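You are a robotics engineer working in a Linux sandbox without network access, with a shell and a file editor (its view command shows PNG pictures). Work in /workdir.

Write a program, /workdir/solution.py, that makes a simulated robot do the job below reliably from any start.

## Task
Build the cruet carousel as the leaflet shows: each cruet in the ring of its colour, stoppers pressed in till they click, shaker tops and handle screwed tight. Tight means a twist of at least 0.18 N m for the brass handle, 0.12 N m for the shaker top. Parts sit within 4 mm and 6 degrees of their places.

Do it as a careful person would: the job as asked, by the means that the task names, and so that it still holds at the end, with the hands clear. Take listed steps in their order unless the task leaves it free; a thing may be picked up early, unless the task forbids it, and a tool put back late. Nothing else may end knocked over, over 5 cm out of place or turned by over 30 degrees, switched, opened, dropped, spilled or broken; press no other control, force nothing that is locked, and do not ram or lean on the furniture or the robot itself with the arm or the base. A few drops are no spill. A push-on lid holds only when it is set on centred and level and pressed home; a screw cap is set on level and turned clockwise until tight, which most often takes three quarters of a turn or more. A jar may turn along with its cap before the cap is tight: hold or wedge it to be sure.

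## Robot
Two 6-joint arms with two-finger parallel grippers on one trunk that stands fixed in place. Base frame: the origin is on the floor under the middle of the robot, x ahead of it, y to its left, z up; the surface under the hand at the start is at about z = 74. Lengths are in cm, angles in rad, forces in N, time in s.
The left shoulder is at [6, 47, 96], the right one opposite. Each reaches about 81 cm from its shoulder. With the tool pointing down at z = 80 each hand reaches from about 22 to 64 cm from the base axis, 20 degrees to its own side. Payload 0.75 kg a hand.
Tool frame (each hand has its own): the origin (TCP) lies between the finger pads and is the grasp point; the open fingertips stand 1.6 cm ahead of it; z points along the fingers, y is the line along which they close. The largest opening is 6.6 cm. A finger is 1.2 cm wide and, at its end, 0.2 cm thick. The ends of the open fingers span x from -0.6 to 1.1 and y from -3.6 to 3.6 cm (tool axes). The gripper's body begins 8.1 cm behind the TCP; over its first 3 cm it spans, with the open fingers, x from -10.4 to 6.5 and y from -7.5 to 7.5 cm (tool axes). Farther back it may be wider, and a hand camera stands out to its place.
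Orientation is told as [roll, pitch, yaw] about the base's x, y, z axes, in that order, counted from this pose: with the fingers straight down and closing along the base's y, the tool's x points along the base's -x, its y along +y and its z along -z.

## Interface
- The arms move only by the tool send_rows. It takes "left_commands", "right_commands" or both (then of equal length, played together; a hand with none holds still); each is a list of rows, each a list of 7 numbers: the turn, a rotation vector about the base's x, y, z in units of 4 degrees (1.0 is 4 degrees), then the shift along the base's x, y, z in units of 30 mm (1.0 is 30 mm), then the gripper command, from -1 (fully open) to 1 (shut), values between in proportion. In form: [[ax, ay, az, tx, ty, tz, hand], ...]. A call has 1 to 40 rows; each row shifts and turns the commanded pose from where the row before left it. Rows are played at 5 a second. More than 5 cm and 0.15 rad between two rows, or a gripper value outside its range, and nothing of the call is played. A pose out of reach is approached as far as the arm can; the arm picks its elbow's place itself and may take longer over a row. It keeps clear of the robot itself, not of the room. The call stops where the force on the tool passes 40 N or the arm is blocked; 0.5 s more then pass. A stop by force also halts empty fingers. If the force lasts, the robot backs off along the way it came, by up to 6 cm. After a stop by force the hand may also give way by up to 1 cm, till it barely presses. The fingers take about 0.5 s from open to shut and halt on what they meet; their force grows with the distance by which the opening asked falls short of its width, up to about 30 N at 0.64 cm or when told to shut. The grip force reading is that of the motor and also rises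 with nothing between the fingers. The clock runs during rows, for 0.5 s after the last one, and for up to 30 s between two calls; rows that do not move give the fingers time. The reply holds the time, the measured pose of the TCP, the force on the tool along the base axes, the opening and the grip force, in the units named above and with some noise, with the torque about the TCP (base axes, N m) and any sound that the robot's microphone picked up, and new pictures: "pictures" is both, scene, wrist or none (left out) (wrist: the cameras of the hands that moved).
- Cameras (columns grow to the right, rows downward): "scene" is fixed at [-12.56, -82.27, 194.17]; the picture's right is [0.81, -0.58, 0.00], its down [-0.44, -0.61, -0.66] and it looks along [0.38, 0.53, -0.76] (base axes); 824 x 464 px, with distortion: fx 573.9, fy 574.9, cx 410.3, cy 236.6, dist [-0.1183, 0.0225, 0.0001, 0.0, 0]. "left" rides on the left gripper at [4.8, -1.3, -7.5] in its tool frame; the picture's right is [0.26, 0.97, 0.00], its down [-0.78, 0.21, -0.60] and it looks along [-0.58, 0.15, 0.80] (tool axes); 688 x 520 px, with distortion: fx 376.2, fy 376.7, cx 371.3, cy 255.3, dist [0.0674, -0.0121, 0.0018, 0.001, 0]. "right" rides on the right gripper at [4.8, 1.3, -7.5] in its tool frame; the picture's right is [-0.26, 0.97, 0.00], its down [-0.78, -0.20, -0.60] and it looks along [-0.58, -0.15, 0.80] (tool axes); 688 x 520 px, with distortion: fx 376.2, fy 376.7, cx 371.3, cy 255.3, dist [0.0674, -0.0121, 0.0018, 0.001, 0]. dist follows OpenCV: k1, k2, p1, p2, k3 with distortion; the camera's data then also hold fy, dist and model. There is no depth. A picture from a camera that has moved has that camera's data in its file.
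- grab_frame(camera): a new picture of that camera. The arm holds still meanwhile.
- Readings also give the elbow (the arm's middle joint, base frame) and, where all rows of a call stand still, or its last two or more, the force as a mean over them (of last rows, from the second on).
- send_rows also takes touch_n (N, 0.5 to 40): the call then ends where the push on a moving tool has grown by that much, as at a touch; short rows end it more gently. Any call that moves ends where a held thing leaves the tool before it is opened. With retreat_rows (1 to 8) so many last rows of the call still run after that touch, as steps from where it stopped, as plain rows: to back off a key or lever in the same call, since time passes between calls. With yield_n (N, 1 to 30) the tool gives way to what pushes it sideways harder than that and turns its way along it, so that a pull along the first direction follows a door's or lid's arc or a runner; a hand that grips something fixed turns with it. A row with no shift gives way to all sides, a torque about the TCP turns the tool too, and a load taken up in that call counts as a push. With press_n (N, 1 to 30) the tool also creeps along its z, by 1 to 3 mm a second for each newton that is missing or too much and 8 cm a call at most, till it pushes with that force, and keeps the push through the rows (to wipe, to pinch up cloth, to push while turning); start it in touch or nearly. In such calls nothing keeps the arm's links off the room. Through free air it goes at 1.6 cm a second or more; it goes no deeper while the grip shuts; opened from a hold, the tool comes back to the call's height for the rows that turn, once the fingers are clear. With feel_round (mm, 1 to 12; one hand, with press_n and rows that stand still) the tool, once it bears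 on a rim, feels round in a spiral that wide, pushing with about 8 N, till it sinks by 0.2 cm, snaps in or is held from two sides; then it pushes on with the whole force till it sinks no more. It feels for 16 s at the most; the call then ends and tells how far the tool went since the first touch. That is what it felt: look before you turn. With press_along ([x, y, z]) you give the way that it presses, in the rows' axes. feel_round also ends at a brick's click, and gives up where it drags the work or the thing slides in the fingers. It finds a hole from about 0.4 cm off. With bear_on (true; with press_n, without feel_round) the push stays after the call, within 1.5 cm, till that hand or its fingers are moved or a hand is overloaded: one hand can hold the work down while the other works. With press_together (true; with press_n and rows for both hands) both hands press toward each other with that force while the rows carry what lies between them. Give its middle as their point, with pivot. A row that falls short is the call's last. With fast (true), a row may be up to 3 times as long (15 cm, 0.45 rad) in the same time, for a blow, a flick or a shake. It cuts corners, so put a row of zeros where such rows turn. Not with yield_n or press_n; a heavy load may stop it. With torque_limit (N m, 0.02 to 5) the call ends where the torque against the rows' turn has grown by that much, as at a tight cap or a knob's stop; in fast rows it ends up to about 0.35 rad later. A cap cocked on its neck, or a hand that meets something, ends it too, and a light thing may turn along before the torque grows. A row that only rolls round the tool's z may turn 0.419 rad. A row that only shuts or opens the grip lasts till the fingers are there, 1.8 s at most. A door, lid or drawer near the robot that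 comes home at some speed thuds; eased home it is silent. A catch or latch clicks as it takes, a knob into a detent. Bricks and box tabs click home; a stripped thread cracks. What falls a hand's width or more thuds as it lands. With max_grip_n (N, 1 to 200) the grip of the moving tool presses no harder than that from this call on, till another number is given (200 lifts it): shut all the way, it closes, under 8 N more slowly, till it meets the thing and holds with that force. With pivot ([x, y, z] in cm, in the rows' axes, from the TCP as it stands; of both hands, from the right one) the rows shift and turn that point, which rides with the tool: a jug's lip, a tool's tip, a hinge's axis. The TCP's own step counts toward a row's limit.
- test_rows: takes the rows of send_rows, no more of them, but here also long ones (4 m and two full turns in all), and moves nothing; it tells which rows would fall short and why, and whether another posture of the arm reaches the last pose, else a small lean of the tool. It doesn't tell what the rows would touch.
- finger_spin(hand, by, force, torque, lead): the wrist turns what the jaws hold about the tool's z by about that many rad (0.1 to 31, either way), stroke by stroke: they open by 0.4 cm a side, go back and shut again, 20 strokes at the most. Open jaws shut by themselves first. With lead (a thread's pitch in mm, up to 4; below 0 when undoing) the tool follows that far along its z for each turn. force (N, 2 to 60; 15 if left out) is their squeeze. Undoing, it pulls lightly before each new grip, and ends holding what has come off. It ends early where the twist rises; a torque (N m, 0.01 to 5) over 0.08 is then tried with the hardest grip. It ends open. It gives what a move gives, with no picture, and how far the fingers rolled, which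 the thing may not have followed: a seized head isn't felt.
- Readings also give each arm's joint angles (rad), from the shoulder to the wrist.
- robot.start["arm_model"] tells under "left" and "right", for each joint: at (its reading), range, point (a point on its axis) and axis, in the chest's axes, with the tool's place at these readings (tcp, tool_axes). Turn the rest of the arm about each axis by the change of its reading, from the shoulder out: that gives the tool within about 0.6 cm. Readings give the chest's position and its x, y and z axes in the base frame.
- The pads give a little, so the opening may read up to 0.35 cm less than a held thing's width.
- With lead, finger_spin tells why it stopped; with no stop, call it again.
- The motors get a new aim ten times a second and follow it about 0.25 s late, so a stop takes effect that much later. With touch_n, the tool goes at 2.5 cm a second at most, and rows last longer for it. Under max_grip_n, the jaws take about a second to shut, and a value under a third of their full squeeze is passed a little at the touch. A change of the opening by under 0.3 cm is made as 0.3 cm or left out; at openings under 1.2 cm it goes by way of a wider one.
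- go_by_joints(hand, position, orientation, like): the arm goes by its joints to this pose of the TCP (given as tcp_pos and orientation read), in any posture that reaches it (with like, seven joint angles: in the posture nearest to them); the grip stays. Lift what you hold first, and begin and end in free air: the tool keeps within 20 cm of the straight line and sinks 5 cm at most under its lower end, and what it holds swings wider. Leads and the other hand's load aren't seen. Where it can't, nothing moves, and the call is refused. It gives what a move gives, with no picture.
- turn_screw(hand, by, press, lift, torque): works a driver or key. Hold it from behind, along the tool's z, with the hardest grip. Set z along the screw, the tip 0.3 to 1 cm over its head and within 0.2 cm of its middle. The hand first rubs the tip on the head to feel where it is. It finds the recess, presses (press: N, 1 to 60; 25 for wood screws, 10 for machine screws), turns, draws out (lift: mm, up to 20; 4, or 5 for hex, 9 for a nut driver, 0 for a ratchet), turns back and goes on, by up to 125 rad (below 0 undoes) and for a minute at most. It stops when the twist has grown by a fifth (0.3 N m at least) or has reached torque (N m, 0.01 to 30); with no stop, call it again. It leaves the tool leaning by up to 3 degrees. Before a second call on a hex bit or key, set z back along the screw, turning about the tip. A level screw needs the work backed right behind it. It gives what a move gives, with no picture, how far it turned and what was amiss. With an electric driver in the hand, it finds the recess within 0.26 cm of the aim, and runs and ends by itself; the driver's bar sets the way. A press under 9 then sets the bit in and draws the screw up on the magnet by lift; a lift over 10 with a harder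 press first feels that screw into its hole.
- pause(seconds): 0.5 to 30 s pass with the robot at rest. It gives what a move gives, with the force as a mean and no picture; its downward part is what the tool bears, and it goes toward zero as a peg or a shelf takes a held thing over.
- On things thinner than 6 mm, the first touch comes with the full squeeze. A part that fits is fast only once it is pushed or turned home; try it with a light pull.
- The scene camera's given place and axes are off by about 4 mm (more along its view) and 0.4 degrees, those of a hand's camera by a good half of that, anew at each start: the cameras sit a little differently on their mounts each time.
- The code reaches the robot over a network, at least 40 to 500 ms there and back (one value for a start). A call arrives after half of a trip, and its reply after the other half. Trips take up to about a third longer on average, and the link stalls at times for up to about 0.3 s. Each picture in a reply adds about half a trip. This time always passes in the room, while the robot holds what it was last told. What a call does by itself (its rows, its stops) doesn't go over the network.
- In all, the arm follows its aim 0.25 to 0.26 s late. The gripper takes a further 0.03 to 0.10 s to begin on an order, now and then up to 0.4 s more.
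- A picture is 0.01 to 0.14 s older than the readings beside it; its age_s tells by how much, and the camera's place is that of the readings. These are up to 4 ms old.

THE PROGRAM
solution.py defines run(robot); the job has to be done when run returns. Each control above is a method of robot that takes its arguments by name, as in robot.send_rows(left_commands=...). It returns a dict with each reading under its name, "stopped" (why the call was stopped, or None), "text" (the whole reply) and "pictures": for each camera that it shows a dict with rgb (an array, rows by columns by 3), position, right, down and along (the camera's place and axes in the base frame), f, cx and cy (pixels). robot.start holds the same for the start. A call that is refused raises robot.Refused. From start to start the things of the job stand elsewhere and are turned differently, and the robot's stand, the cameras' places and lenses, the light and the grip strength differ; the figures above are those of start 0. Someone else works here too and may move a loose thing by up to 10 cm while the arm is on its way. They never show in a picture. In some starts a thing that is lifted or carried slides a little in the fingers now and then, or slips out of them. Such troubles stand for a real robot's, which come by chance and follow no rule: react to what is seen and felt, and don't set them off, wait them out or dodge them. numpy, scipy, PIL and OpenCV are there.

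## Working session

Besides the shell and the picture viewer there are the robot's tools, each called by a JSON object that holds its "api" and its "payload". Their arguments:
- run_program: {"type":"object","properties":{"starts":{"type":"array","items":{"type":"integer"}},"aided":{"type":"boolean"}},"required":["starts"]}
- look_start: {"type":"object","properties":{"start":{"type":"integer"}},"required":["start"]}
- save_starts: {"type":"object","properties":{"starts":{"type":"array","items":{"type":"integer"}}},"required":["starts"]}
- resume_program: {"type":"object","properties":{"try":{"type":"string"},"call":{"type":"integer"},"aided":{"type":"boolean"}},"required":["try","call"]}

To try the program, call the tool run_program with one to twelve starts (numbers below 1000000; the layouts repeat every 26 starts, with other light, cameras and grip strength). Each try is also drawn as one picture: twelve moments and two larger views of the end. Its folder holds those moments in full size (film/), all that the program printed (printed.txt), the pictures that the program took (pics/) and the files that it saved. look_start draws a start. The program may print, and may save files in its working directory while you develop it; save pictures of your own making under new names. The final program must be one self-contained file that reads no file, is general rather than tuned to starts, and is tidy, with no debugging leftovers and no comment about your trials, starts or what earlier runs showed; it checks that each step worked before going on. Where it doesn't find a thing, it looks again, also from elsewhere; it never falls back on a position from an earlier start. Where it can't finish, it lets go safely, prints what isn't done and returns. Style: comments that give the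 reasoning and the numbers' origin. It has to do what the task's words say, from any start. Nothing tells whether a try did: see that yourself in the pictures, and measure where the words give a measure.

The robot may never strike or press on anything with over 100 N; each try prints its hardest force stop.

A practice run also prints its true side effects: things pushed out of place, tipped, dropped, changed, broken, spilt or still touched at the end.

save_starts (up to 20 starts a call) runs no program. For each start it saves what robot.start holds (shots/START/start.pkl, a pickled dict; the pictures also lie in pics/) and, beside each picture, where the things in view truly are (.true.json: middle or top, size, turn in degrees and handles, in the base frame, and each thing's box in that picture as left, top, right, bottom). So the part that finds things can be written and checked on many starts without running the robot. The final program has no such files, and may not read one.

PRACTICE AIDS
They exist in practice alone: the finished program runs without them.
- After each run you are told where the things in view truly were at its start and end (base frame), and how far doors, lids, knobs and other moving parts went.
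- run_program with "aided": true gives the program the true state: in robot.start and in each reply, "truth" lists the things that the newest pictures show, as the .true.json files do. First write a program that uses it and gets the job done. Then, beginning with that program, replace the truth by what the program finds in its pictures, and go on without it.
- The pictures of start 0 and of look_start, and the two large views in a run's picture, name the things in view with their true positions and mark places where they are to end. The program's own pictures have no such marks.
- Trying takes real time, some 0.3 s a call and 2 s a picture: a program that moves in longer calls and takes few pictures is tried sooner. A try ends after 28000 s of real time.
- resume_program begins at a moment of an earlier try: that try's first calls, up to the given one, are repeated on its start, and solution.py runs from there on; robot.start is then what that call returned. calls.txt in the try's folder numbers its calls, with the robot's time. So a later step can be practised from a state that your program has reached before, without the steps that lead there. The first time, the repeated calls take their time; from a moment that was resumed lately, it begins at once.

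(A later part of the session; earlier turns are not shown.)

```bash
cd /workdir; cat src/i_work.py src/m_turn.py src/e_parts.py
```

```text
OVER_TRAYS = TRAY + 9.0 + TIP_Z  # with the tool this high, the fingertips pass over the tallest loose part


class Bench:
    """What stands where, and the hands' ways between it."""

    def __init__(self, link):
        self.link = link
        self.arms = self.left, self.right = Arm(link, "left"), Arm(link, "right")
        self.observer = None
        self.forget()

    def forget(self):
        self.things, self.trays = [], []
        # As posts: the table, and the plate that the arms stand on, which ends at x = 20 with its top at 83.3.
        self.fixtures = np.array([[45.0, 0.0, 200.0, TABLE], [20.6 - 1000.0, 0.0, 1000.0, 83.5]])

    def other(self, arm):
        return self.left if arm is self.right else self.right

    def add_fixtures(self, points, radius, top):
        self.fixtures = np.r_[self.fixtures, np.c_[points[:, :2], np.full(len(points), radius), np.zeros(len(points)) + top]]

    def posts(self, *left_out):
        held = [arm.held for arm in self.arms]
        return np.concatenate([self.fixtures] + [t.posts() for t in self.things if t not in (*held, *left_out)])

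    def clearance(self, arm, pose, posts):
        """How far the hand, with what it holds, is from the posts."""
        points = [BODY_POINTS, finger_points(arm.opening if arm.held else FULL_OPENING * (1 - arm.grip) / 2)]
        if arm.held:
            points.append(arm.hold.apply(arm.held.skin()))
        return gap(pose.apply(np.concatenate(points)), posts)

    def clear_above(self, arm, pose, room=1.2):
        """The lowest pose straight above this one that leaves the hand that much room."""
        posts = self.posts()
        for rise in np.arange(0.0, 25.0, 0.5):
            if self.clearance(arm, pose.shifted(UP * rise), posts) >= room:
                break
        return pose.shifted(UP * rise)

    def rise(self, arm):
        """Lifts the hand straight up till it is clear of everything."""
        arm.move(arm.within_reach(self.clear_above(arm, arm.pose())), pace=1.2)

    def route(self, arm, goal):
        """Poses on the way to goal: straight up, and over at the lowest height that is clear."""
        ends, posts = (arm.pose(), goal), self.posts()
        lowest = min(end.p[2] for end in ends)
        # Someone may have moved a part: the empty hand keeps above them all.
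        for level in (lowest if arm.held else max(lowest, OVER_TRAYS)) + np.arange(0.0, 30.0, 1.5):
            tops = [arm.within_reach(end.shifted(UP * (level - end.p[2]))) if level > end.p[2] else end for end in ends]
            first = arm.joints() if tops[0] is ends[0] else arm.joints_for(tops[0])
            last = arm.joints_for(tops[1])
            if first is None or last is None:
                continue
            poses = [arm.chain.true_pose(q) for q in arm.way(first, last, 2.0)]
            # The arm strays by up to a centimetre on a long way, less so near its ends.
            if all(self.clearance(arm, pose, posts) > min(2.0, 0.9 + 0.3 * min(np.linalg.norm(pose.p - end.p) for end in ends))
                   for pose in poses):
                return [top for top, end in zip(tops, ends) if top is not end]
        raise Trouble("no clear way for the %s hand" % arm.side)

    def travel(self, arm, goal):
        arm.move(*self.route(arm, goal), goal)

    def park(self, arm):
        """Takes a hand back to its own side, out of the other's way and high above the tray."""
        rest = Pose([33.0, 40.0 * arm.sign, 97.0], attitude(0.0))
        if self.observer is arm:
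            self.observer = None
        if np.linalg.norm(arm.pose().p - rest.p) > 3.0:
            self.travel(arm, rest)

    def make_way(self, arm, point):
        """Parks the other hand unless it is well to its own side of a point that this one is going to."""
        other = self.other(arm)
        if (other.pose().p[1] - point[1]) * other.sign < 24.0:
            self.park(other)

    def watch(self, worker, point, poses):
        """Sets the other hand's camera to see a point from another side, while the worker is in these poses.

        One camera alone tells a distance along its view only by size.
        """
        arm, posts = self.other(worker), self.posts()
        hand = cKDTree(np.concatenate([pose.apply(np.r_[BODY_POINTS, finger_points(5.0)]) for pose in poses]))
        ring = np.array([point + heading(a) for a in np.arange(12) * math.pi / 6])
        tool, best = poses[0], (-math.inf, None)
        arm.ask_opening(FULL_OPENING)
        for distance, lean, swing in itertools.product((27.0, 33.0), (0.55, 0.3), (0.0, 0.35, -0.35, 0.7, -0.7)):
            pose = arm.facing(point, distance, arm.bearing(point) + swing, lean)
            if arm.reach_left(pose) < 1.0 or arm.joints_for(pose) is None or self.clearance(arm, pose, posts) < 2.5:
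                continue
            eye = pose.apply(arm.eye)
            hidden = [thing.blocks(ring, eye) for thing in self.things if thing is not worker.held and 2.5 < thing.away(point) < 20]
            hidden += [hull_blocks(planes, tool.local(ring), tool.local(eye), 0.1) for planes in hand_hulls(3.0)]
            apart = hand.query(pose.apply(np.r_[BODY_POINTS, finger_points(FULL_OPENING)]))[0].min()
            angle = np.linalg.norm(np.cross(unit(eye - point), unit(tool.apply(worker.eye) - point)))
            merit = (0.5 * angle - np.any(hidden, axis=0).mean() - 0.03 * distance - 0.15 * abs(swing) + min(0.0, apart - 5.0)
                     - 0.01 * np.linalg.norm(pose.p - arm.pose().p))
            best = max(best, (merit, pose), key=lambda b: b[0])
        if best[0] < -3.0:
            return self.park(arm)
        if np.linalg.norm(best[1].p - arm.pose().p) > 1.5:
            if (worker.pose().p[1] - best[1].p[1]) * worker.sign < 21.0:
                self.park(worker)
            self.travel(arm, best[1])
        self.observer = arm

    def views(self, arm):
        """New pictures of this hand's camera and, if it is watching, the other's."""
        views = [arm.look()]
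        if self.observer is self.other(arm):
            views.append(self.observer.look())
            views[1].other_hands.append((views[0].tool, hand_hulls(arm.opening)))
        if arm.held:
            arm.held.pose = views[0].tool @ arm.hold
        return views

    def view_of(self, point, distance, swing=0.0):
        """A picture of a place from the nearer hand, as steeply from above as it reaches; [] if none does."""
        for arm in sorted(self.arms, key=lambda a: a.distance(point)):
            arm.ask_opening(FULL_OPENING)
            for lean in (-0.25, 0.0, 0.2, 0.4, 0.6, 0.8):
                pose = self.clear_above(arm, arm.facing(point, distance, arm.bearing(point) + swing, lean), 2.5)
                if arm.reach_left(pose) > 1.0 and arm.joints_for(pose) is not None:
                    self.make_way(arm, pose.p)
                    self.observer = None
                    self.travel(arm, pose)
                    return [arm.look()]
        return []

    def plan(self, thing, frames, rise):
        """The best way to take a part and to put it into one of these frames, coming down by rise."""
        best, kind = Plan(), thing.kind
        around, own = self.posts(thing), thing.posts()
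        if thing.upright() and frames[0].tilt() < 0.1:
            grips = [(grip_pose(kind, lean), lean) for lean in (0.0, 0.15, 0.3, 0.45, 0.6, 0.75, 0.9, 1.05)]
        else:  # a turn is best shared evenly between taking and putting
            even = (thing.pose.tilt() + frames[0].tilt()) / 2
            grips = [(side_grip(kind, sign * (even + more)), abs(more))
                     for more in (0.0, 0.12, -0.12, 0.3, -0.3, 0.5, -0.5) for sign in (1, -1)]
        for (grip, cost), arm in itertools.product(grips, self.arms):
            if best.merit > 2.4 - cost:  # more than any stances can give
                continue
            merit, take = best_stance(arm, frames_of(thing), grip, open_for(kind), around, own, 6.0)
            if merit + 1.25 - cost > best.merit and take:
                more, put = best_stance(arm, frames, grip, GRIPS[kind][0] + RELEASE, around, None, rise)
                # Either stance touching something spoils the plan.
                merit = merit + more - cost + 3.0 * (min(merit, 0.0) + min(more, 0.0))
                if merit > best.merit:
                    best = Plan(merit, arm, grip, take, put)
        return best


STEP = 0.07  # rad between the poses of a turning hand; two of them fit into a row


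class Stroke:
    """One grip's worth of turning: the hand's pose at its start, and the angle about centre that it can go."""

    def __init__(self, merit=-math.inf, arm=None, thing=None, start=None, centre=None, angle=0.0):
        self.merit, self.arm, self.thing = merit, arm, thing
        self.start, self.centre, self.angle = start, centre, angle

    def poses(self):
        return [swung(self.start, self.centre, a) for a in np.linspace(0, self.angle, round(abs(self.angle) / STEP) + 1)]


class Wrench:
    """Turns a gripped part clockwise and feels when it is tight.

    A thread runs free, is stiff for its last 30 degrees or so, and then stops dead.
    """

    # Per kind: the pitch (cm); the angle (rad) that surely runs free, a little less than the thread's
    # length gives; the twist that the task asks for (N m); and the push (N) while it runs free, and at
    # least and at most after that. A shaker would spin along in its ring, but the push wedges it there,
    # by some 0.011 N m for each newton; beyond 24 N the pads slide.
    THREADS = {"handle": (0.14, 26.0, 0.18, 2.0, 2.0, 2.0), "top": (0.35, 8.8, 0.12, 10.0, 18.0, 24.0)}
    FRICTION = 0.06  # what the wrist reads while a thread runs free (N m), give or take 0.04

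    def __init__(self, kind, seat):
        self.pitch, self.free, self.twist, self.light, self.push, self.hardest = self.THREADS[kind]
        self.seat = seat
        self.stiff = 0.0  # the angle turned at more than the twist asked for

    def felt(self, arm):
        """The twist about the upright, from the last joint alone: the others' friction is far larger."""
        axis = arm.read_pose().R[:, 2]
        return float(np.dot(arm.reading("ft_torque"), axis) / axis[2]) - self.FRICTION

    def turn(self, arm, poses):
        """Goes through the poses of a stroke, or till the part is tight."""
        seat, top, done, count = self.seat, arm.pose().p[2], 0, 1
        poses = [Pose([*pose.p[:2], top - self.pitch * STEP * k / (2 * math.pi)], pose.R) for k, pose in enumerate(poses)]
        if seat.turned < self.free:
            done = min(len(poses) - 1, math.ceil((self.free - seat.turned) / STEP))
            seat.turned += STEP * done
            if arm.bear(poses[done % 2:done + 1:2], -UP * self.light, torque_limit=0.3):
                seat.turned = self.free
                return
        # Fingers that lose their hold on the knurl's flats close a little.
        while done < len(poses) - 1 and seat.loose and arm.opening > arm.width - 0.15:
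            if arm.bear(poses[done + count:done:-2][::-1], -UP * self.push):
                return
            done, seat.turned, twist = done + count, seat.turned + STEP * count, self.felt(arm)
            self.stiff += STEP * (twist > self.twist)
            seat.loose = self.stiff < 0.55 and twist < 0.34
            if 0.05 < twist < self.twist + 0.03:  # the shaker may be slipping
                self.push = min(self.push + 1.0, self.hardest)
            count = 1 if twist > 0.05 or self.stiff else min(6, len(poses) - 1 - done)


class Turner(Hands):
    """Work on parts that are mounted: dragging, turning, screwing and pressing."""

    def hover_over(self, arm, thing, poses, opening):
        """Takes a hand to above the first of the poses at a mounted part; returns how far a new look shifts the part."""
        before = thing.pose.p
        self.bench.watch(arm, thing.middle(), poses[::8] + poses[-1:])
        arm.ask_opening(opening)
        self.bench.travel(arm, self.over(arm, poses[0]))
        views = self.bench.views(arm)
        self.see_carousel(views)
        seat = self.carousel.seats.get(thing)
        if seat and seat.loose:
            if self.carousel.measure(views, thing, seat) and seat.holds(thing):
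                seat.proud = max(0.0, thing.pose.p[2] - seat.place()[2])
            else:  # the hand may hide it; if it has gone, the fingers will tell
                self.carousel.arrange()
        return thing.pose.p - before

    def drag(self, place):
        """Slides the bare foot over the table by its spindle."""
        foot = self.carousel.foot
        plan = self.bench.plan(foot, frames_at(place), 6.0)
        if not plan.sound():
            raise Trouble("the foot is out of reach")
        arm, start, end = plan.arm, plan.take @ plan.grip, plan.put @ plan.grip
        shift = self.hover_over(arm, foot, [start, end], open_for("foot"))
        self.close_on(arm, "foot", start.shifted(shift), 30)
        hold = arm.pose().inverse() @ foot.pose
        way = [arm.chain.true_pose(q) for q in arm.way(arm.joints(), arm.must_reach(end), 0.7)]
        arm.bear(way, 7.0 * unit(end.p - start.p))  # the foot's friction, by how far the soft arm trails without this
        foot.pose.p = (arm.pose() @ hold).p
        self.carousel.arrange()
        self.let_go(arm)

    def spin_stroke(self, angle):
        """The best grip, on the rotor's hub or on a cruet, for spinning the rotor by as much of angle as can be."""
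        bench, centre, best = self.bench, self.carousel.foot.pose.p, Stroke()
        angles = np.linspace(0, angle, round(abs(angle) / 0.1) + 1)
        for thing in [part for part in self.carousel.seats if part is self.carousel.rotor or part.kind in CRUETS]:
            posts, own = bench.posts(thing), thing.posts()
            for lean, arm in itertools.product((0.0, 0.15, 0.3, 0.45, 0.6), bench.arms):
                grip = grip_pose(thing.kind, lean)
                for start in [frame @ grip for frame in frames_at(thing.pose.p)]:
                    poses = list(itertools.takewhile(lambda pose: arm.reach_left(pose.shifted(UP * 4.0)) > 0.3,
                                                     (swung(start, centre, a) for a in angles)))
                    merit = abs(angles[len(poses) - 1]) - 1.5 * lean if poses else -math.inf
                    if merit > best.merit + 0.01 and arm.turns_through(poses):
                        clear = hand_gap(start, open_for(thing.kind), posts, own)
                        merit += min(0.0, 3.0 * (clear - 0.7))
                        if merit > best.merit and clear > 0.4:
                            best = Stroke(merit, arm, thing, start, centre, angles[len(poses) - 1])
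        return best

    def bring_round(self, seat, arm):
        """Spins the rotor till a seat faces an arm."""
        for _ in range(5):
            angle = self.carousel.spin_to_face(seat.place(), arm)
            stroke = self.spin_stroke(angle) if abs(angle) > 0.5 else Stroke()
            if abs(stroke.angle) < 0.25:
                return
            shift = self.hover_over(stroke.arm, stroke.thing, stroke.poses(), open_for(stroke.thing.kind))
            # A little higher than for lifting: fingertips that bear on the cage would brake it.
            stroke.start, stroke.centre = stroke.start.shifted(shift + UP * 0.1), self.carousel.foot.pose.p
            self.close_on(stroke.arm, stroke.thing.kind, stroke.start, 30)
            stroke.arm.follow(stroke.poses())
            self.carousel.arrange(stroke.angle)
            self.let_go(stroke.arm)
            self.see_carousel(self.bench.views(stroke.arm))

    def screw_stroke(self, thing):
        """The longest clockwise stroke with the least lean."""
        bench, best = self.bench, Stroke()
        posts, own, opening = bench.posts(thing), thing.posts(), GRIPS[thing.kind][0] + RELEASE
        for lean, arm in itertools.product((0.0, 0.1, 0.2, 0.3, 0.45, 0.6), bench.arms):
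            grip = grip_pose(thing.kind, lean, 0.05)  # on the wrist's own axis, which then does nearly all the turning
            yaws = arm.bearing(thing.pose.p) - np.arange(-26, 27) * 0.1
            poses = [Pose(thing.pose.p, turn(UP * yaw)) @ grip for yaw in yaws]
            free = [arm.reach_left(pose.shifted(UP * 2.0)) > 0.3 and arm.joints_for(pose) is not None
                    and hand_gap(pose, opening, posts, own) > 0.4 for pose in poses]
            for ok, run in itertools.groupby(zip(free, poses), lambda pair: pair[0]):
                run = [pose for _, pose in run]
                angle = 0.1 * (len(run) - 1)
                merit = min(angle, 3.0) + 0.02 * angle - 3.0 * lean + 0.02 * min(arm.reach_left(run[0]), 5.0)
                if ok and angle > 0.45 and merit > best.merit:
                    best = Stroke(merit, arm, thing, run[0], thing.pose.p, -angle)
        return best

    def screw(self, thing):
        """Turns a part down its thread, stroke by stroke, till it is tight."""
        seat = self.carousel.seats[thing]
        wrench, limit = Wrench(thing.kind, seat), seat.turned + 2.0 * Wrench.THREADS[thing.kind][1]
        if thing.kind == "top" and self.screw_stroke(thing).merit < 2.0:
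            self.bring_round(seat, min(self.bench.arms, key=lambda a: a.distance(self.carousel.foot.pose.p)))
        while seat.loose:
            stroke = self.screw_stroke(thing)
            if stroke.arm is None:
                raise Trouble("there is no room to turn the %s" % thing.kind)
            if seat.turned > limit:
                raise Trouble("the %s turns without getting tight" % thing.kind)
            poses = stroke.poses()
            shift = self.hover_over(stroke.arm, thing, poses, GRIPS[thing.kind][0] + RELEASE)
            poses = [pose.shifted(shift) for pose in poses]
            self.close_on(stroke.arm, thing.kind, poses[0], 200)
            wrench.turn(stroke.arm, poses)
            self.let_go(stroke.arm)
        seat.proud = 0.0

    def press(self, thing):
        """Presses a stopper in with the tips of the shut fingers, harder and harder till it clicks."""
        bench, link, best = self.bench, self.bench.link, (-math.inf, None, None)
        for lean, arm in itertools.product((0.0, 0.15, 0.3, 0.45, 0.6), bench.arms):
            R = attitude(0.0, lean)  # a leaning tip bears on its corner
            grip = Pose(UP * thing.height - R @ [PAD_X + min(3.0 * lean, 0.6), 0.0, TIP_Z], R)
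            merit, frame = best_stance(arm, frames_at(thing.pose.p), grip, 0.0, bench.posts(thing), None, 3.0)
            if merit - lean > best[0]:
                best = (merit - lean, arm, frame @ grip)
        _, arm, goal = best
        if arm and not link.clicked:  # it may have clicked as it was set in
            goal = goal.shifted(self.hover_over(arm, thing, [goal], 4.0))
            arm.shut(30)
            arm.line_up(goal.shifted(UP * 0.4), 0.15)
            for force in (10.0, 15.0, 20.0, 25.0):
                if link.clicked or arm.bear([goal], -UP * force):
                    break
            arm.relax()
            bench.rise(arm)
        if not link.clicked:
            raise Trouble("the stopper has not clicked")
        seat = self.carousel.seats[thing]
        link.clicked, seat.loose, seat.proud = False, False, 0.0


TABLE = 74.0  # from the robot's description
TRAY = 74.5  # the trays' floors are 5 mm thick
POCKET_CIRCLE, RING_CIRCLE = 4.6, 6.8


def _one(*args, **kwargs):
    return [(Shape(*args, **kwargs), np.zeros(3))]


def _around(shape, radius, count):
    return [(shape, radius * heading(2 * math.pi * k / count)) for k in range(count)]


# The kit's parts (cm), measured by fitting these sections to close views from several sides.
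_SHAKER = _one([(0, 0), (1.82, 0), (2.0, 0.25), (2.0, 4.23), (1.4, 4.66), (1.4, 6.0), (1.03, 6.0), (1.03, 4.6),
                (0, 4.6)], rims=[1, 3, 4, 5, 6])
_BOTTLE = _one([(0, 0), (1.8, 0), (2.0, 0.27), (1.98, 4.88), (1.08, 6.27), (1.08, 7.62), (0.65, 7.62), (0.65, 6.2),
                (0, 6.2)], rims=[1, 4, 5, 6])
KINDS = {
    "foot": _one([(0, 0), (8.5, 0), (8.5, 1.0), (8.02, 1.55), (5.32, 1.55), (3.89, 1.55), (0.6, 1.55), (0.6, 6.7),
                  (0.5, 6.88), (0.4, 6.88), (0.4, 9.0), (0.28, 9.15), (0, 9.15)], rims=[1, 2, 3, 4, 5, 6, 8, 11]),
    "cage": _one([(0.65, 0), (6.1, 0), (6.1, 1.0), (1.4, 1.0), (1.4, 1.87), (0.65, 1.87)])
    + _around(Shape([(1.06, 0), (1.2, 0), (1.2, 1.0), (1.06, 1.0)], rims=[3], limbs=False, solid=False),
              POCKET_CIRCLE, 6),
    "ball": [(Sphere(1.0), np.zeros(3))],
    "platter": _one([(0.65, 0), (9.8, 0), (9.8, 0.87), (9.65, 1.0), (1.69, 1.0), (1.69, 3.22), (0.68, 3.22)],
                    rims=[1, 2, 4, 5, 6])
    + _around(Shape([(0, 1.0), (2.42, 1.0), (2.42, 1.8), (2.32, 1.8), (2.13, 1.58), (2.13, 1.03), (0, 1.03)],
                    rims=[1, 2, 4, 5]), RING_CIRCLE, 5),
    "collar": _one([(0.45, 0), (1.4, 0), (1.4, 0.8), (0.52, 0.8)]),
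    "handle": _one([(0, 0), (1.26, 0), (1.26, 1.59), (0.55, 2.09), (0.55, 4.3), (1.27, 4.61), (1.27, 5.81),
                    (0.78, 6.33), (0, 6.33)]),
    "pepper": _SHAKER,
    "salt": _SHAKER,
    "chilli": _one([(0, 0), (1.85, 0), (2.0, 0.22), (2.0, 4.8), (1.64, 4.8), (1.64, 0.8), (0, 0.8)], rims=[1, 3, 4]),
    "vinegar": _BOTTLE,
    "soy": _BOTTLE,
    "lid": _one([(0, 0), (1.5, 0), (1.5, 0.68), (2.0, 0.68), (2.0, 0.98), (0.69, 1.42), (0.69, 2.58), (0.5, 2.8),
                 (0, 2.8)]),
    "stopper": _one([(0, 0), (0.5, 0), (0.63, 0.15), (0.63, 0.9), (1.1, 0.9), (1.1, 2.2), (0.8, 2.58), (0, 2.58)],
                    rims=[1, 4, 6]),
    "top": _one([(1.43, 0), (1.66, 0), (1.66, 1.56), (0, 1.56), (0, 1.38), (1.43, 1.38)]),
}

COUNTS = {**dict.fromkeys(KINDS, 1), "ball": 6, "stopper": 2, "top": 2}
CRUETS = ("soy", "vinegar", "chilli", "salt", "pepper")

# Colours as shares of white. A cruet's is the mean of its own and that of its ring, which is lit from above.
COLOURS = {"soy": (0.15, 0.15, 0.14), "vinegar": (0.5, 0.16, 0.13), "chilli": (0.24, 0.41, 0.3),
           "salt": (0.68, 0.68, 0.66), "pepper": (0.17, 0.25, 0.4), "lid": (0.3, 0.5, 0.36),
           "handle": (0.4, 0.27, 0.06), "collar": (0.55, 0.42, 0.11), "stopper": (0.72, 0.7, 0.66),
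           "top": (0.55, 0.55, 0.53), "ball": (0.42, 0.38, 0.32)}


def colour_gap(colours, kind):
    """How unlike a kind the median of some colours is: by hue, and less by brightness, which shade changes."""
    r, g, b = np.log((np.median(colours, axis=0) + 0.03) / (np.array(COLOURS[kind]) + 0.03))
    return math.hypot(r - g, b - g, 0.5 * g)
```

```bash
cd /workdir; cat src/j_scout.py src/k_carousel.py
```

```text
# Where the left camera looks (x, y on the table), from how far, and the hand's yaw and lean; the right
# one does the mirror image. Each place shows from several sides, and the wrist's postures differ
# enough to tell the joints' errors apart.
SURVEY = [(40, 46, 30, 0.0, -0.1), (57, 47, 31, 0.4, 0.15), (53, 33, 31, 0.9, 0.35), (37, 24, 28, 0.5, -0.2),
          (63, 27, 33, -0.2, 0.25), (36, 36, 28, -0.6, -0.25), (46, 28, 29, -1.0, 0.0), (52, 18, 31, -1.5, 0.35),
          (64, 6, 42, -0.5, 0.6), (49, 4, 31, -0.8, 0.25), (36, 6, 31, -1.1, 0.1), (58, 14, 36, 0.0, 0.4)]
AREA = np.array([[18.0, -68.0], [84.0, 66.0]])  # all of the table that the hands can work on
DECKS = {"foot": 1.55, "cage": 1.0, "platter": 1.0}  # the discs, and how thick they are
# Shares of a part's edges that show: chance gives up to a third, and never close to a half.
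LIKELY, SURE = 0.35, 0.45


class Scout:
    """Finds the parts, and what else stands on the table."""

    def __init__(self, bench):
        self.bench = bench
        self.lost_at = None  # where a part went missing last
        self.looks = 0

    def survey(self):
        """Pictures of the whole table. The hands go through their stations in opposite order, so they never meet."""
        arms, views = self.bench.arms, []
        for stations in zip(SURVEY, SURVEY[::-1]):
            rows = {}
            for arm, (x, y, distance, yaw, lean) in zip(arms, stations):
                goal = arm.facing(np.array([x, arm.sign * y, TABLE]), distance, arm.sign * yaw, lean)
                rows[arm] = arm.rows_for(arm.path_through([arm.must_reach(goal)], 4.5))
            stopped = self.bench.link.send(rows)
            if stopped:
                raise Trouble(stopped)
            views += [arm.look() for arm in arms]
        return views

    def take_stock(self):
        """Calibrates the arms and notes what is on the table."""
        bench, chains, views = self.bench, [arm.chain for arm in self.bench.arms], self.survey()
        bench.forget()
        for chain in chains:
            pixels = [view.smooth[::6, ::6].reshape(-1, 3) for view in views if view.chain is chain]
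            chain.white = np.percentile(np.concatenate(pixels), 98, axis=0)
        tracks = feature_tracks(views)
        calibrate(views, chains, tracks)
        # The discs are large enough to be found while heights are still unsure by half a centimetre.
        chart = Chart(views, *AREA, 0.15)
        for kind in DECKS:
            rest = Pose(UP * (TABLE if kind == "foot" else TRAY))
            trials = candidates(chart, kind, rest, self.free(chart, 5.0), 2)
            shares = {t: fit([([t], (0.5, 0.5, 0, 0, 0, 0.05))], views, bench.things, (6, 4, 3))[t] for t in trials}
            if not trials:
                raise Trouble("the %s was not found" % kind)
            bench.things.append(max(trials, key=shares.get))
        calibrate(views, chains, tracks, bench.things, 5)
        self.find_trays(Chart(views, *AREA, 0.2))
        self.find_bystanders(tracks[4])
        for tray in bench.trays:  # now that it is known where they are, their corners get a look from above
            views = views + self.views_around(tray.pose.p, [(-10, 8), (11, 9), (11, -9), (-10, -8)], 31.0)
        chart = self.chart_of_table(views)
        # Those that are hardest to mistake go first, and bar their places to the others.
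        for kind in ("chilli", "salt", "pepper", "soy", "vinegar", "handle", "lid", "top", "collar", "stopper", "ball"):
            self.spot(chart, kind, COUNTS[kind])
        sharp = [thing for thing in bench.things if thing.upright() and thing.kind in (*DECKS, *CRUETS, "collar")]
        calibrate(views, chains, tracks, sharp, 4)
        for thing in bench.things:
            fit([([thing], (0.1, 0.1, 0, 0, 0, 0.02))], views, bench.things, (2,))

    def find_trays(self, chart):
        """The trays lie to the left and the right, the strip that holds the balls in the left one."""
        bench, points = self.bench, chart.points(0.0)
        for sign in (1.0, -1.0):
            score, tray = find_plate(chart, (16.7, 15.5), 1.5, 75.2, sign * points[..., 1] > 12.0)
            if score < 0.3:
                raise Trouble("the trays were not found")
            bench.trays.append(tray)
            floor = np.array([(x, y, 0.0) for x in np.linspace(-14, 14, 8) for y in np.linspace(-13, 13, 8)])
            bench.add_fixtures(tray.pose.apply(floor), 3.0, TRAY)
            bench.add_fixtures(tray.border(0.7, 0.5)[0], 0.5, 75.25)
        score, strip = find_plate(chart, (1.6, 13.5), 0.0, 75.05, bench.trays[0].outside(points) < 0)
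        if score > 0.5:
            bench.add_fixtures(strip.pose.apply(np.outer(np.linspace(-12.3, 12.3, 25), [0, 1, 0])), 1.65, 75.05)

    def find_bystanders(self, points):
        """Makes obstacles of the leaflet and whatever else carries clusters of features above the table."""
        bench = self.bench
        strange = (points[:, 2] > 76.0) & (points[:, 0] > 30.0) & (points[:, 0] < 95.0)
        for tray in bench.trays:
            strange &= tray.outside(points) > 1.0
        for thing in bench.things:
            strange &= thing.away(points) > thing.radius + 2.0
        points = points[strange]
        points = points[cKDTree(points).query_ball_point(points, 2.5, return_length=True) >= 5]
        points = points[np.argsort(-points[:, 2])]
        points = points[np.unique(np.round(points[:, :2] / 2.0), axis=0, return_index=True)[1]]
        bench.add_fixtures(points, 2.0, points[:, 2] + 1.5)

    def free(self, chart, radius, *left_out):
        """The chart's places at which a part of this radius would not overlap a known one."""
        free = np.ones((len(chart.xs), len(chart.ys)), bool)
        for thing in self.bench.things:
            if thing not in left_out:
                x, y, _ = thing.middle()
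                free &= np.hypot(chart.xs[:, None] - x, chart.ys - y) > thing.radius + radius - 0.6
        return free

    def grounds(self, chart, radius, on_decks):
        """The levels that a part may rest on, the likeliest first, each with its free places."""
        points, free = chart.points(0.0), self.free(chart, radius)
        outside = np.min([tray.outside(points) for tray in self.bench.trays], axis=0)
        grounds = [(TRAY, free & (outside < 0.5 - radius)), (TABLE, free & (outside > radius - 0.5))]
        discs = [thing for thing in self.bench.things if thing.kind in DECKS]
        for disc in discs if on_decks else ():
            grounds.append((disc.pose.p[2] + DECKS[disc.kind], self.free(chart, radius, *discs) & (disc.away(points) < disc.radius)))
        return [(level, places) for level, places in grounds if places.any()]

    def looks_right(self, thing, views):
        """Whether a thing has its kind's colour, and not rather that of a kind with the same shape."""
        if thing.kind not in COLOURS:
            return True
        colours = thing.colours(views, self.bench.things)
        gaps = {kind: colour_gap(colours, kind) for kind in COLOURS if KINDS[kind] is thing.pieces and len(colours)}
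        return bool(gaps) and gaps[thing.kind] == min(gaps.values()) < 0.6

    def spot(self, chart, kind, count, on_decks=False):
        """Adds up to count things of a kind that the chart shows and that are not yet known; returns them."""
        bench, shares = self.bench, {}
        radius = KINDS[kind][0][0].radius
        for rest, (level, free) in itertools.product(rests(kind), self.grounds(chart, radius, on_decks)):
            for thing in candidates(chart, kind, rest.shifted(UP * level), free, count + 3):
                share = fit([([thing], (0.2, 0.2, 0, 0, 0, 0.2))], chart.views, bench.things, (4, 2, 2))[thing]
                rivals = [t for t in shares if t.away(thing.middle()) < 1.5 * radius]
                if share > max([LIKELY] + [shares[t] for t in rivals]) and self.looks_right(thing, chart.views):
                    shares = {**{t: s for t, s in shares.items() if t not in rivals}, thing: share}
            if sum(share > SURE for share in shares.values()) >= count:
                break
        found = sorted(shares, key=shares.get, reverse=True)[:count]
        bench.things += found
        return found

    def chart_of_table(self, views):
        middles = np.array([tray.pose.p[:2] for tray in self.bench.trays])
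        return Chart(views, middles.min(axis=0) - 24.0, middles.max(axis=0) + 22.0)

    def views_around(self, point, offsets, distance=28.0):
        """Pictures from above of the places at these offsets from a point.

        The yaw changes from each picture to the next, so a second look never repeats the first.
        """
        views = []
        for x, y in offsets:
            place = np.array([point[0] + x, point[1] + y, TRAY])
            views += self.bench.view_of(place, distance, 0.65 * math.sin(2.0 * self.looks))
            self.looks += 1
        return views

    def searches(self, near):
        """Charts from new pictures: of the surroundings of a place, if one is given, then of the whole table."""
        views = []
        if near is not None:
            views += self.views_around(near, [(4, 0), (-4, 6), (-4, -6), (-9, 0)])
            yield Chart(views, near[:2] - 16.0, near[:2] + 16.0)
        left, right = (tray.pose.p for tray in self.bench.trays)
        for middle in (left, (left + right) / 2, right):
            views += self.views_around(middle, [(7, 8), (-13, 8), (-4, 0), (-13, -8), (7, -8)])
        yield self.chart_of_table(views)

    def miss(self, thing):
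        self.bench.things.remove(thing)
        self.lost_at = thing.middle()

    def find(self, kinds):
        """Searches for one more part for each entry of a list of kinds."""
        for chart in self.searches(self.lost_at) if kinds else ():
            kinds = [kind for kind in kinds if not self.spot(chart, kind, 1, on_decks=True)]
            if not kinds:
                break


# Per kind (cm): the height of its seat over its host's underside, the heights over the seat at which
# it can catch on the way down, how high it stays when merely set on, and how well it has to be lined up.
FITS = {
    "cage": (1.55, (7.6, 5.3), 0.0, 0.14),
    "ball": (0.0, (1.0,), 0.0, 0.2),
    "platter": (3.55, (5.6, 3.3), 0.0, 0.14),
    "collar": (6.88, (2.27,), 0.0, 0.09),
    "handle": (7.68, (1.47,), 0.74, 0.09),
    **dict.fromkeys(CRUETS, (1.03, (0.77,), 0.0, 0.14)),
    "lid": (4.12, (0.68,), 0.0, 0.09),
    "stopper": (6.72, (0.9,), 0.1, 0.09),
    "top": (4.66, (1.34,), 0.51, 0.09),
}
SEEN = 0.25  # the share of its edges that a part shows at least in a single close view
HOSTS = {"lid": ("chilli",), "stopper": ("soy", "vinegar"), "top": ("salt", "pepper")}


class Seat:
    """The place of one part on its host."""

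    def __init__(self, kind, host, offset):
        height, self.catches, self.proud, self.tolerance = FITS[kind]
        self.host, self.offset = host, offset + UP * height
        # It is pushed a little onto its rest; a ball is dropped, as the fingers reach below its middle.
        self.lowest = 0.4 if kind == "ball" else self.proud - 0.25
        self.highest = self.proud + 0.3
        self.loose = self.proud > 0  # it has yet to be screwed down or pressed in
        self.turned = 0.0

    def place(self, above=0.0):
        return self.host.pose.apply(self.offset) + UP * above

    def holds(self, thing):
        """Whether a thing sits in it: by the task's 4 mm and 6 degrees, but for a thread not yet screwed down."""
        x, y, z = thing.pose.p - self.place()
        return math.hypot(x, y) < 0.4 and -0.3 < z < self.highest and thing.pose.tilt() < 0.1


class Carousel:
    """The foot and the parts on it. They are taken to spin as one with the rotor: the cage, later the platter."""

    def __init__(self, bench):
        self.bench, self.foot = bench, None
        self.seats = {}
        self.covered = {}  # the same for the parts that the platter hides
        self.rotor = None
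        self.rings = None  # the cruet that belongs in each of the platter's rings

    def parts(self):
        return [self.foot, *self.seats]

    def lacks(self, kind):
        """How many parts of a kind are still to be mounted."""
        return COUNTS[kind] - sum(part.kind == kind for part in (*self.covered, *self.seats))

    def open_seats(self, kind):
        if kind == "ball":
            spots = [(self.rotor, offset) for _, offset in self.rotor.pieces[1:]]
        elif kind in CRUETS:
            spots = [(self.rotor, self.rotor.pieces[1 + self.rings.index(kind)][1])]
        else:
            spots = [(part, np.zeros(3)) for part in self.parts() if part.kind in HOSTS.get(kind, ("foot",))]
        taken = [seat.place() for part, seat in self.seats.items() if part.kind == kind]
        seats = [Seat(kind, *spot) for spot in spots]
        return [seat for seat in seats if all(np.linalg.norm(seat.place() - place) > 1.0 for place in taken)]

    def add(self, thing, seat):
        if thing.kind in DECKS:
            self.covered, self.seats, self.rotor = self.seats, {}, thing
            self.bench.things = [other for other in self.bench.things if other not in self.covered]
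            self.foot.pose = Pose(self.foot.pose.p, thing.pose.R)
        self.seats[thing] = seat
        self.arrange()

    def remove(self, thing):
        del self.seats[thing]
        if thing is self.rotor:
            self.covered, self.seats, self.rotor = {}, self.covered, next(iter(self.covered), None)
            self.bench.things += self.seats

    def takes(self, views, thing, seat):
        """Counts a part as mounted if the views show the carousel with the part in its seat."""
        before = self.foot.pose
        self.add(thing, seat)
        if not (self.see(views) and self.measure(views, thing, seat) and seat.holds(thing)):
            self.remove(thing)
            self.foot.pose = before
        self.arrange()
        return thing in self.seats

    def arrange(self, spin=0.0):
        """Stands the foot level on the table, spun on by an angle, and puts each part at its seat."""
        x, y, _ = self.foot.pose.p
        R = turn(UP * (math.atan2(self.foot.pose.R[1, 0], self.foot.pose.R[0, 0]) + spin))
        self.foot.pose = Pose([x, y, TABLE], R)
        for thing, seat in self.seats.items():
            thing.pose = Pose(seat.place(seat.proud), R)

    def find_spin(self, views, reach):
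        """Spins it by up to reach to where it matches best; in sectors, as outlines change with the spin."""
        trials, fine = [], np.outer(np.arange(-13, 14) * 0.008, [0, 0, 0, 0, 0, 1])
        for sector in np.arange(-round(reach / 0.2), round(reach / 0.2) + 1) * 0.2:
            self.arrange(sector)
            twist, score = best_twist(self.parts(), fine, views, self.bench.things)
            trials.append((score - 0.03 * abs(sector), sector + twist[5]))
            self.arrange(-sector)
        self.arrange(max(trials)[1])

    def see(self, views):
        """Finds its place, close to where it was, and its spin; tells whether it shows there."""
        before = self.foot.pose
        for reach in (0.0, 2.5):
            if self.match(views, reach) > SEEN:
                return True
            self.foot.pose = before
            self.arrange()
            for view in views:
                view.update()
        return False

    def match(self, views, reach):
        """Fits it to the views, after a search within reach; returns the share of its edges that show."""
        self.arrange()
        parts, things = self.parts(), self.bench.things
        if reach:  # by the discs' rims alone, which look the same at any spin
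            rims = [Thing(part.kind, part.pose, rims_only=True) for part in parts if part.kind in DECKS]
            shift = best_twist(rims, shift_grid(X_AXIS, Y_AXIS, reach, 0.1), views, things)[0]
            self.foot.pose = self.foot.pose.moved(shift)
        if self.rotor:
            self.find_spin(views, math.pi / (len(self.rotor.pieces) - 1))
        # Play in the wrist puts each view off by up to 6 mm of its own.
        self.arrange()
        shifts = [best_twist(parts, shift_grid(X_AXIS, Y_AXIS, 0.72, 0.08), [view], things)[0][:3] for view in views]
        for view, shift in zip(views, shifts):
            view.shift(shifts[0] - shift)
        self.foot.pose = self.foot.pose.shifted(shifts[0])
        self.find_spin(views, 0.0)
        if self.rings:
            self.count_rings(views)
        return fit([(parts, (0.2, 0.2, 0.05, 0.01, 0.01, 0.02))], views, things, (4, 3, 2), True)[self.rotor or self.foot]

    def measure(self, views, thing, seat):
        """Finds a part that should be at its seat, by itself; tells whether it shows there."""
        things = self.bench.things
        thing.pose = Pose(seat.place(seat.proud), turn(UP * math.atan2(thing.pose.R[1, 0], thing.pose.R[0, 0])))
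        if thing.kind == "ball":
            return fit([([thing], (0.1, 0.1, 0, 0, 0, 0))], views, things, (5, 3, 2, 2), True)[thing] > SEEN
        if thing.kind in DECKS:
            find_spin(thing, views)
        rises = np.arange(-0.1, seat.catches[-1] + 0.3, 0.04) - seat.proud
        scan([thing], np.outer(rises, [0, 0, 1, 0, 0, 0]), views, things)
        share = fit([([thing], (0.15, 0.15, 0.15, 0.03, 0.03, 0.03))], views, things, (5, 3, 2, 2), True)[thing]
        # The rims of an empty seat can pass for those of its part, so they must not show themselves.
        return share > max(SEEN, showing_through(thing, seat.host, views, things) + 0.12)

    def ring_gaps(self, views, kinds):
        """For each ring, how unlike each of these cruets its colour is; zeros for one that does not show."""
        colours = [self.rotor.colours(views, self.bench.things, piece) for piece in range(1, 6)]
        return np.array([[colour_gap(own, kind) if len(own) > 8 else 0.0 for kind in kinds] for own in colours])

    def read_rings(self, views):
        """Gives each ring the cruet of its colour."""
        gaps = self.ring_gaps(views, CRUETS)
        rings, cruets = linear_sum_assignment(gaps)
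        if not (gaps.any(axis=1) & (gaps[rings, cruets] < 0.8)).all():
            raise Trouble("the rings' colours are unclear")
        self.rings = [CRUETS[k] for k in cruets]

    def count_rings(self, views):
        """Edges tell the spin only up to a fifth of a turn; the rings' colours tell the rest."""
        gaps = self.ring_gaps(views, self.rings)
        costs = [np.trace(np.roll(gaps, -fifths, axis=0)) for fifths in range(5)]
        if min(costs) < costs[0] - 0.8:
            self.arrange(np.argmin(costs) * 2 * math.pi / 5)

    def spin_to_face(self, point, arm):
        """The spin that brings a point on the rotor nearest to an arm."""
        x, y, _ = point - self.foot.pose.p
        return wrap(arm.bearing(self.foot.pose.p) + math.pi - math.atan2(y, x))
```

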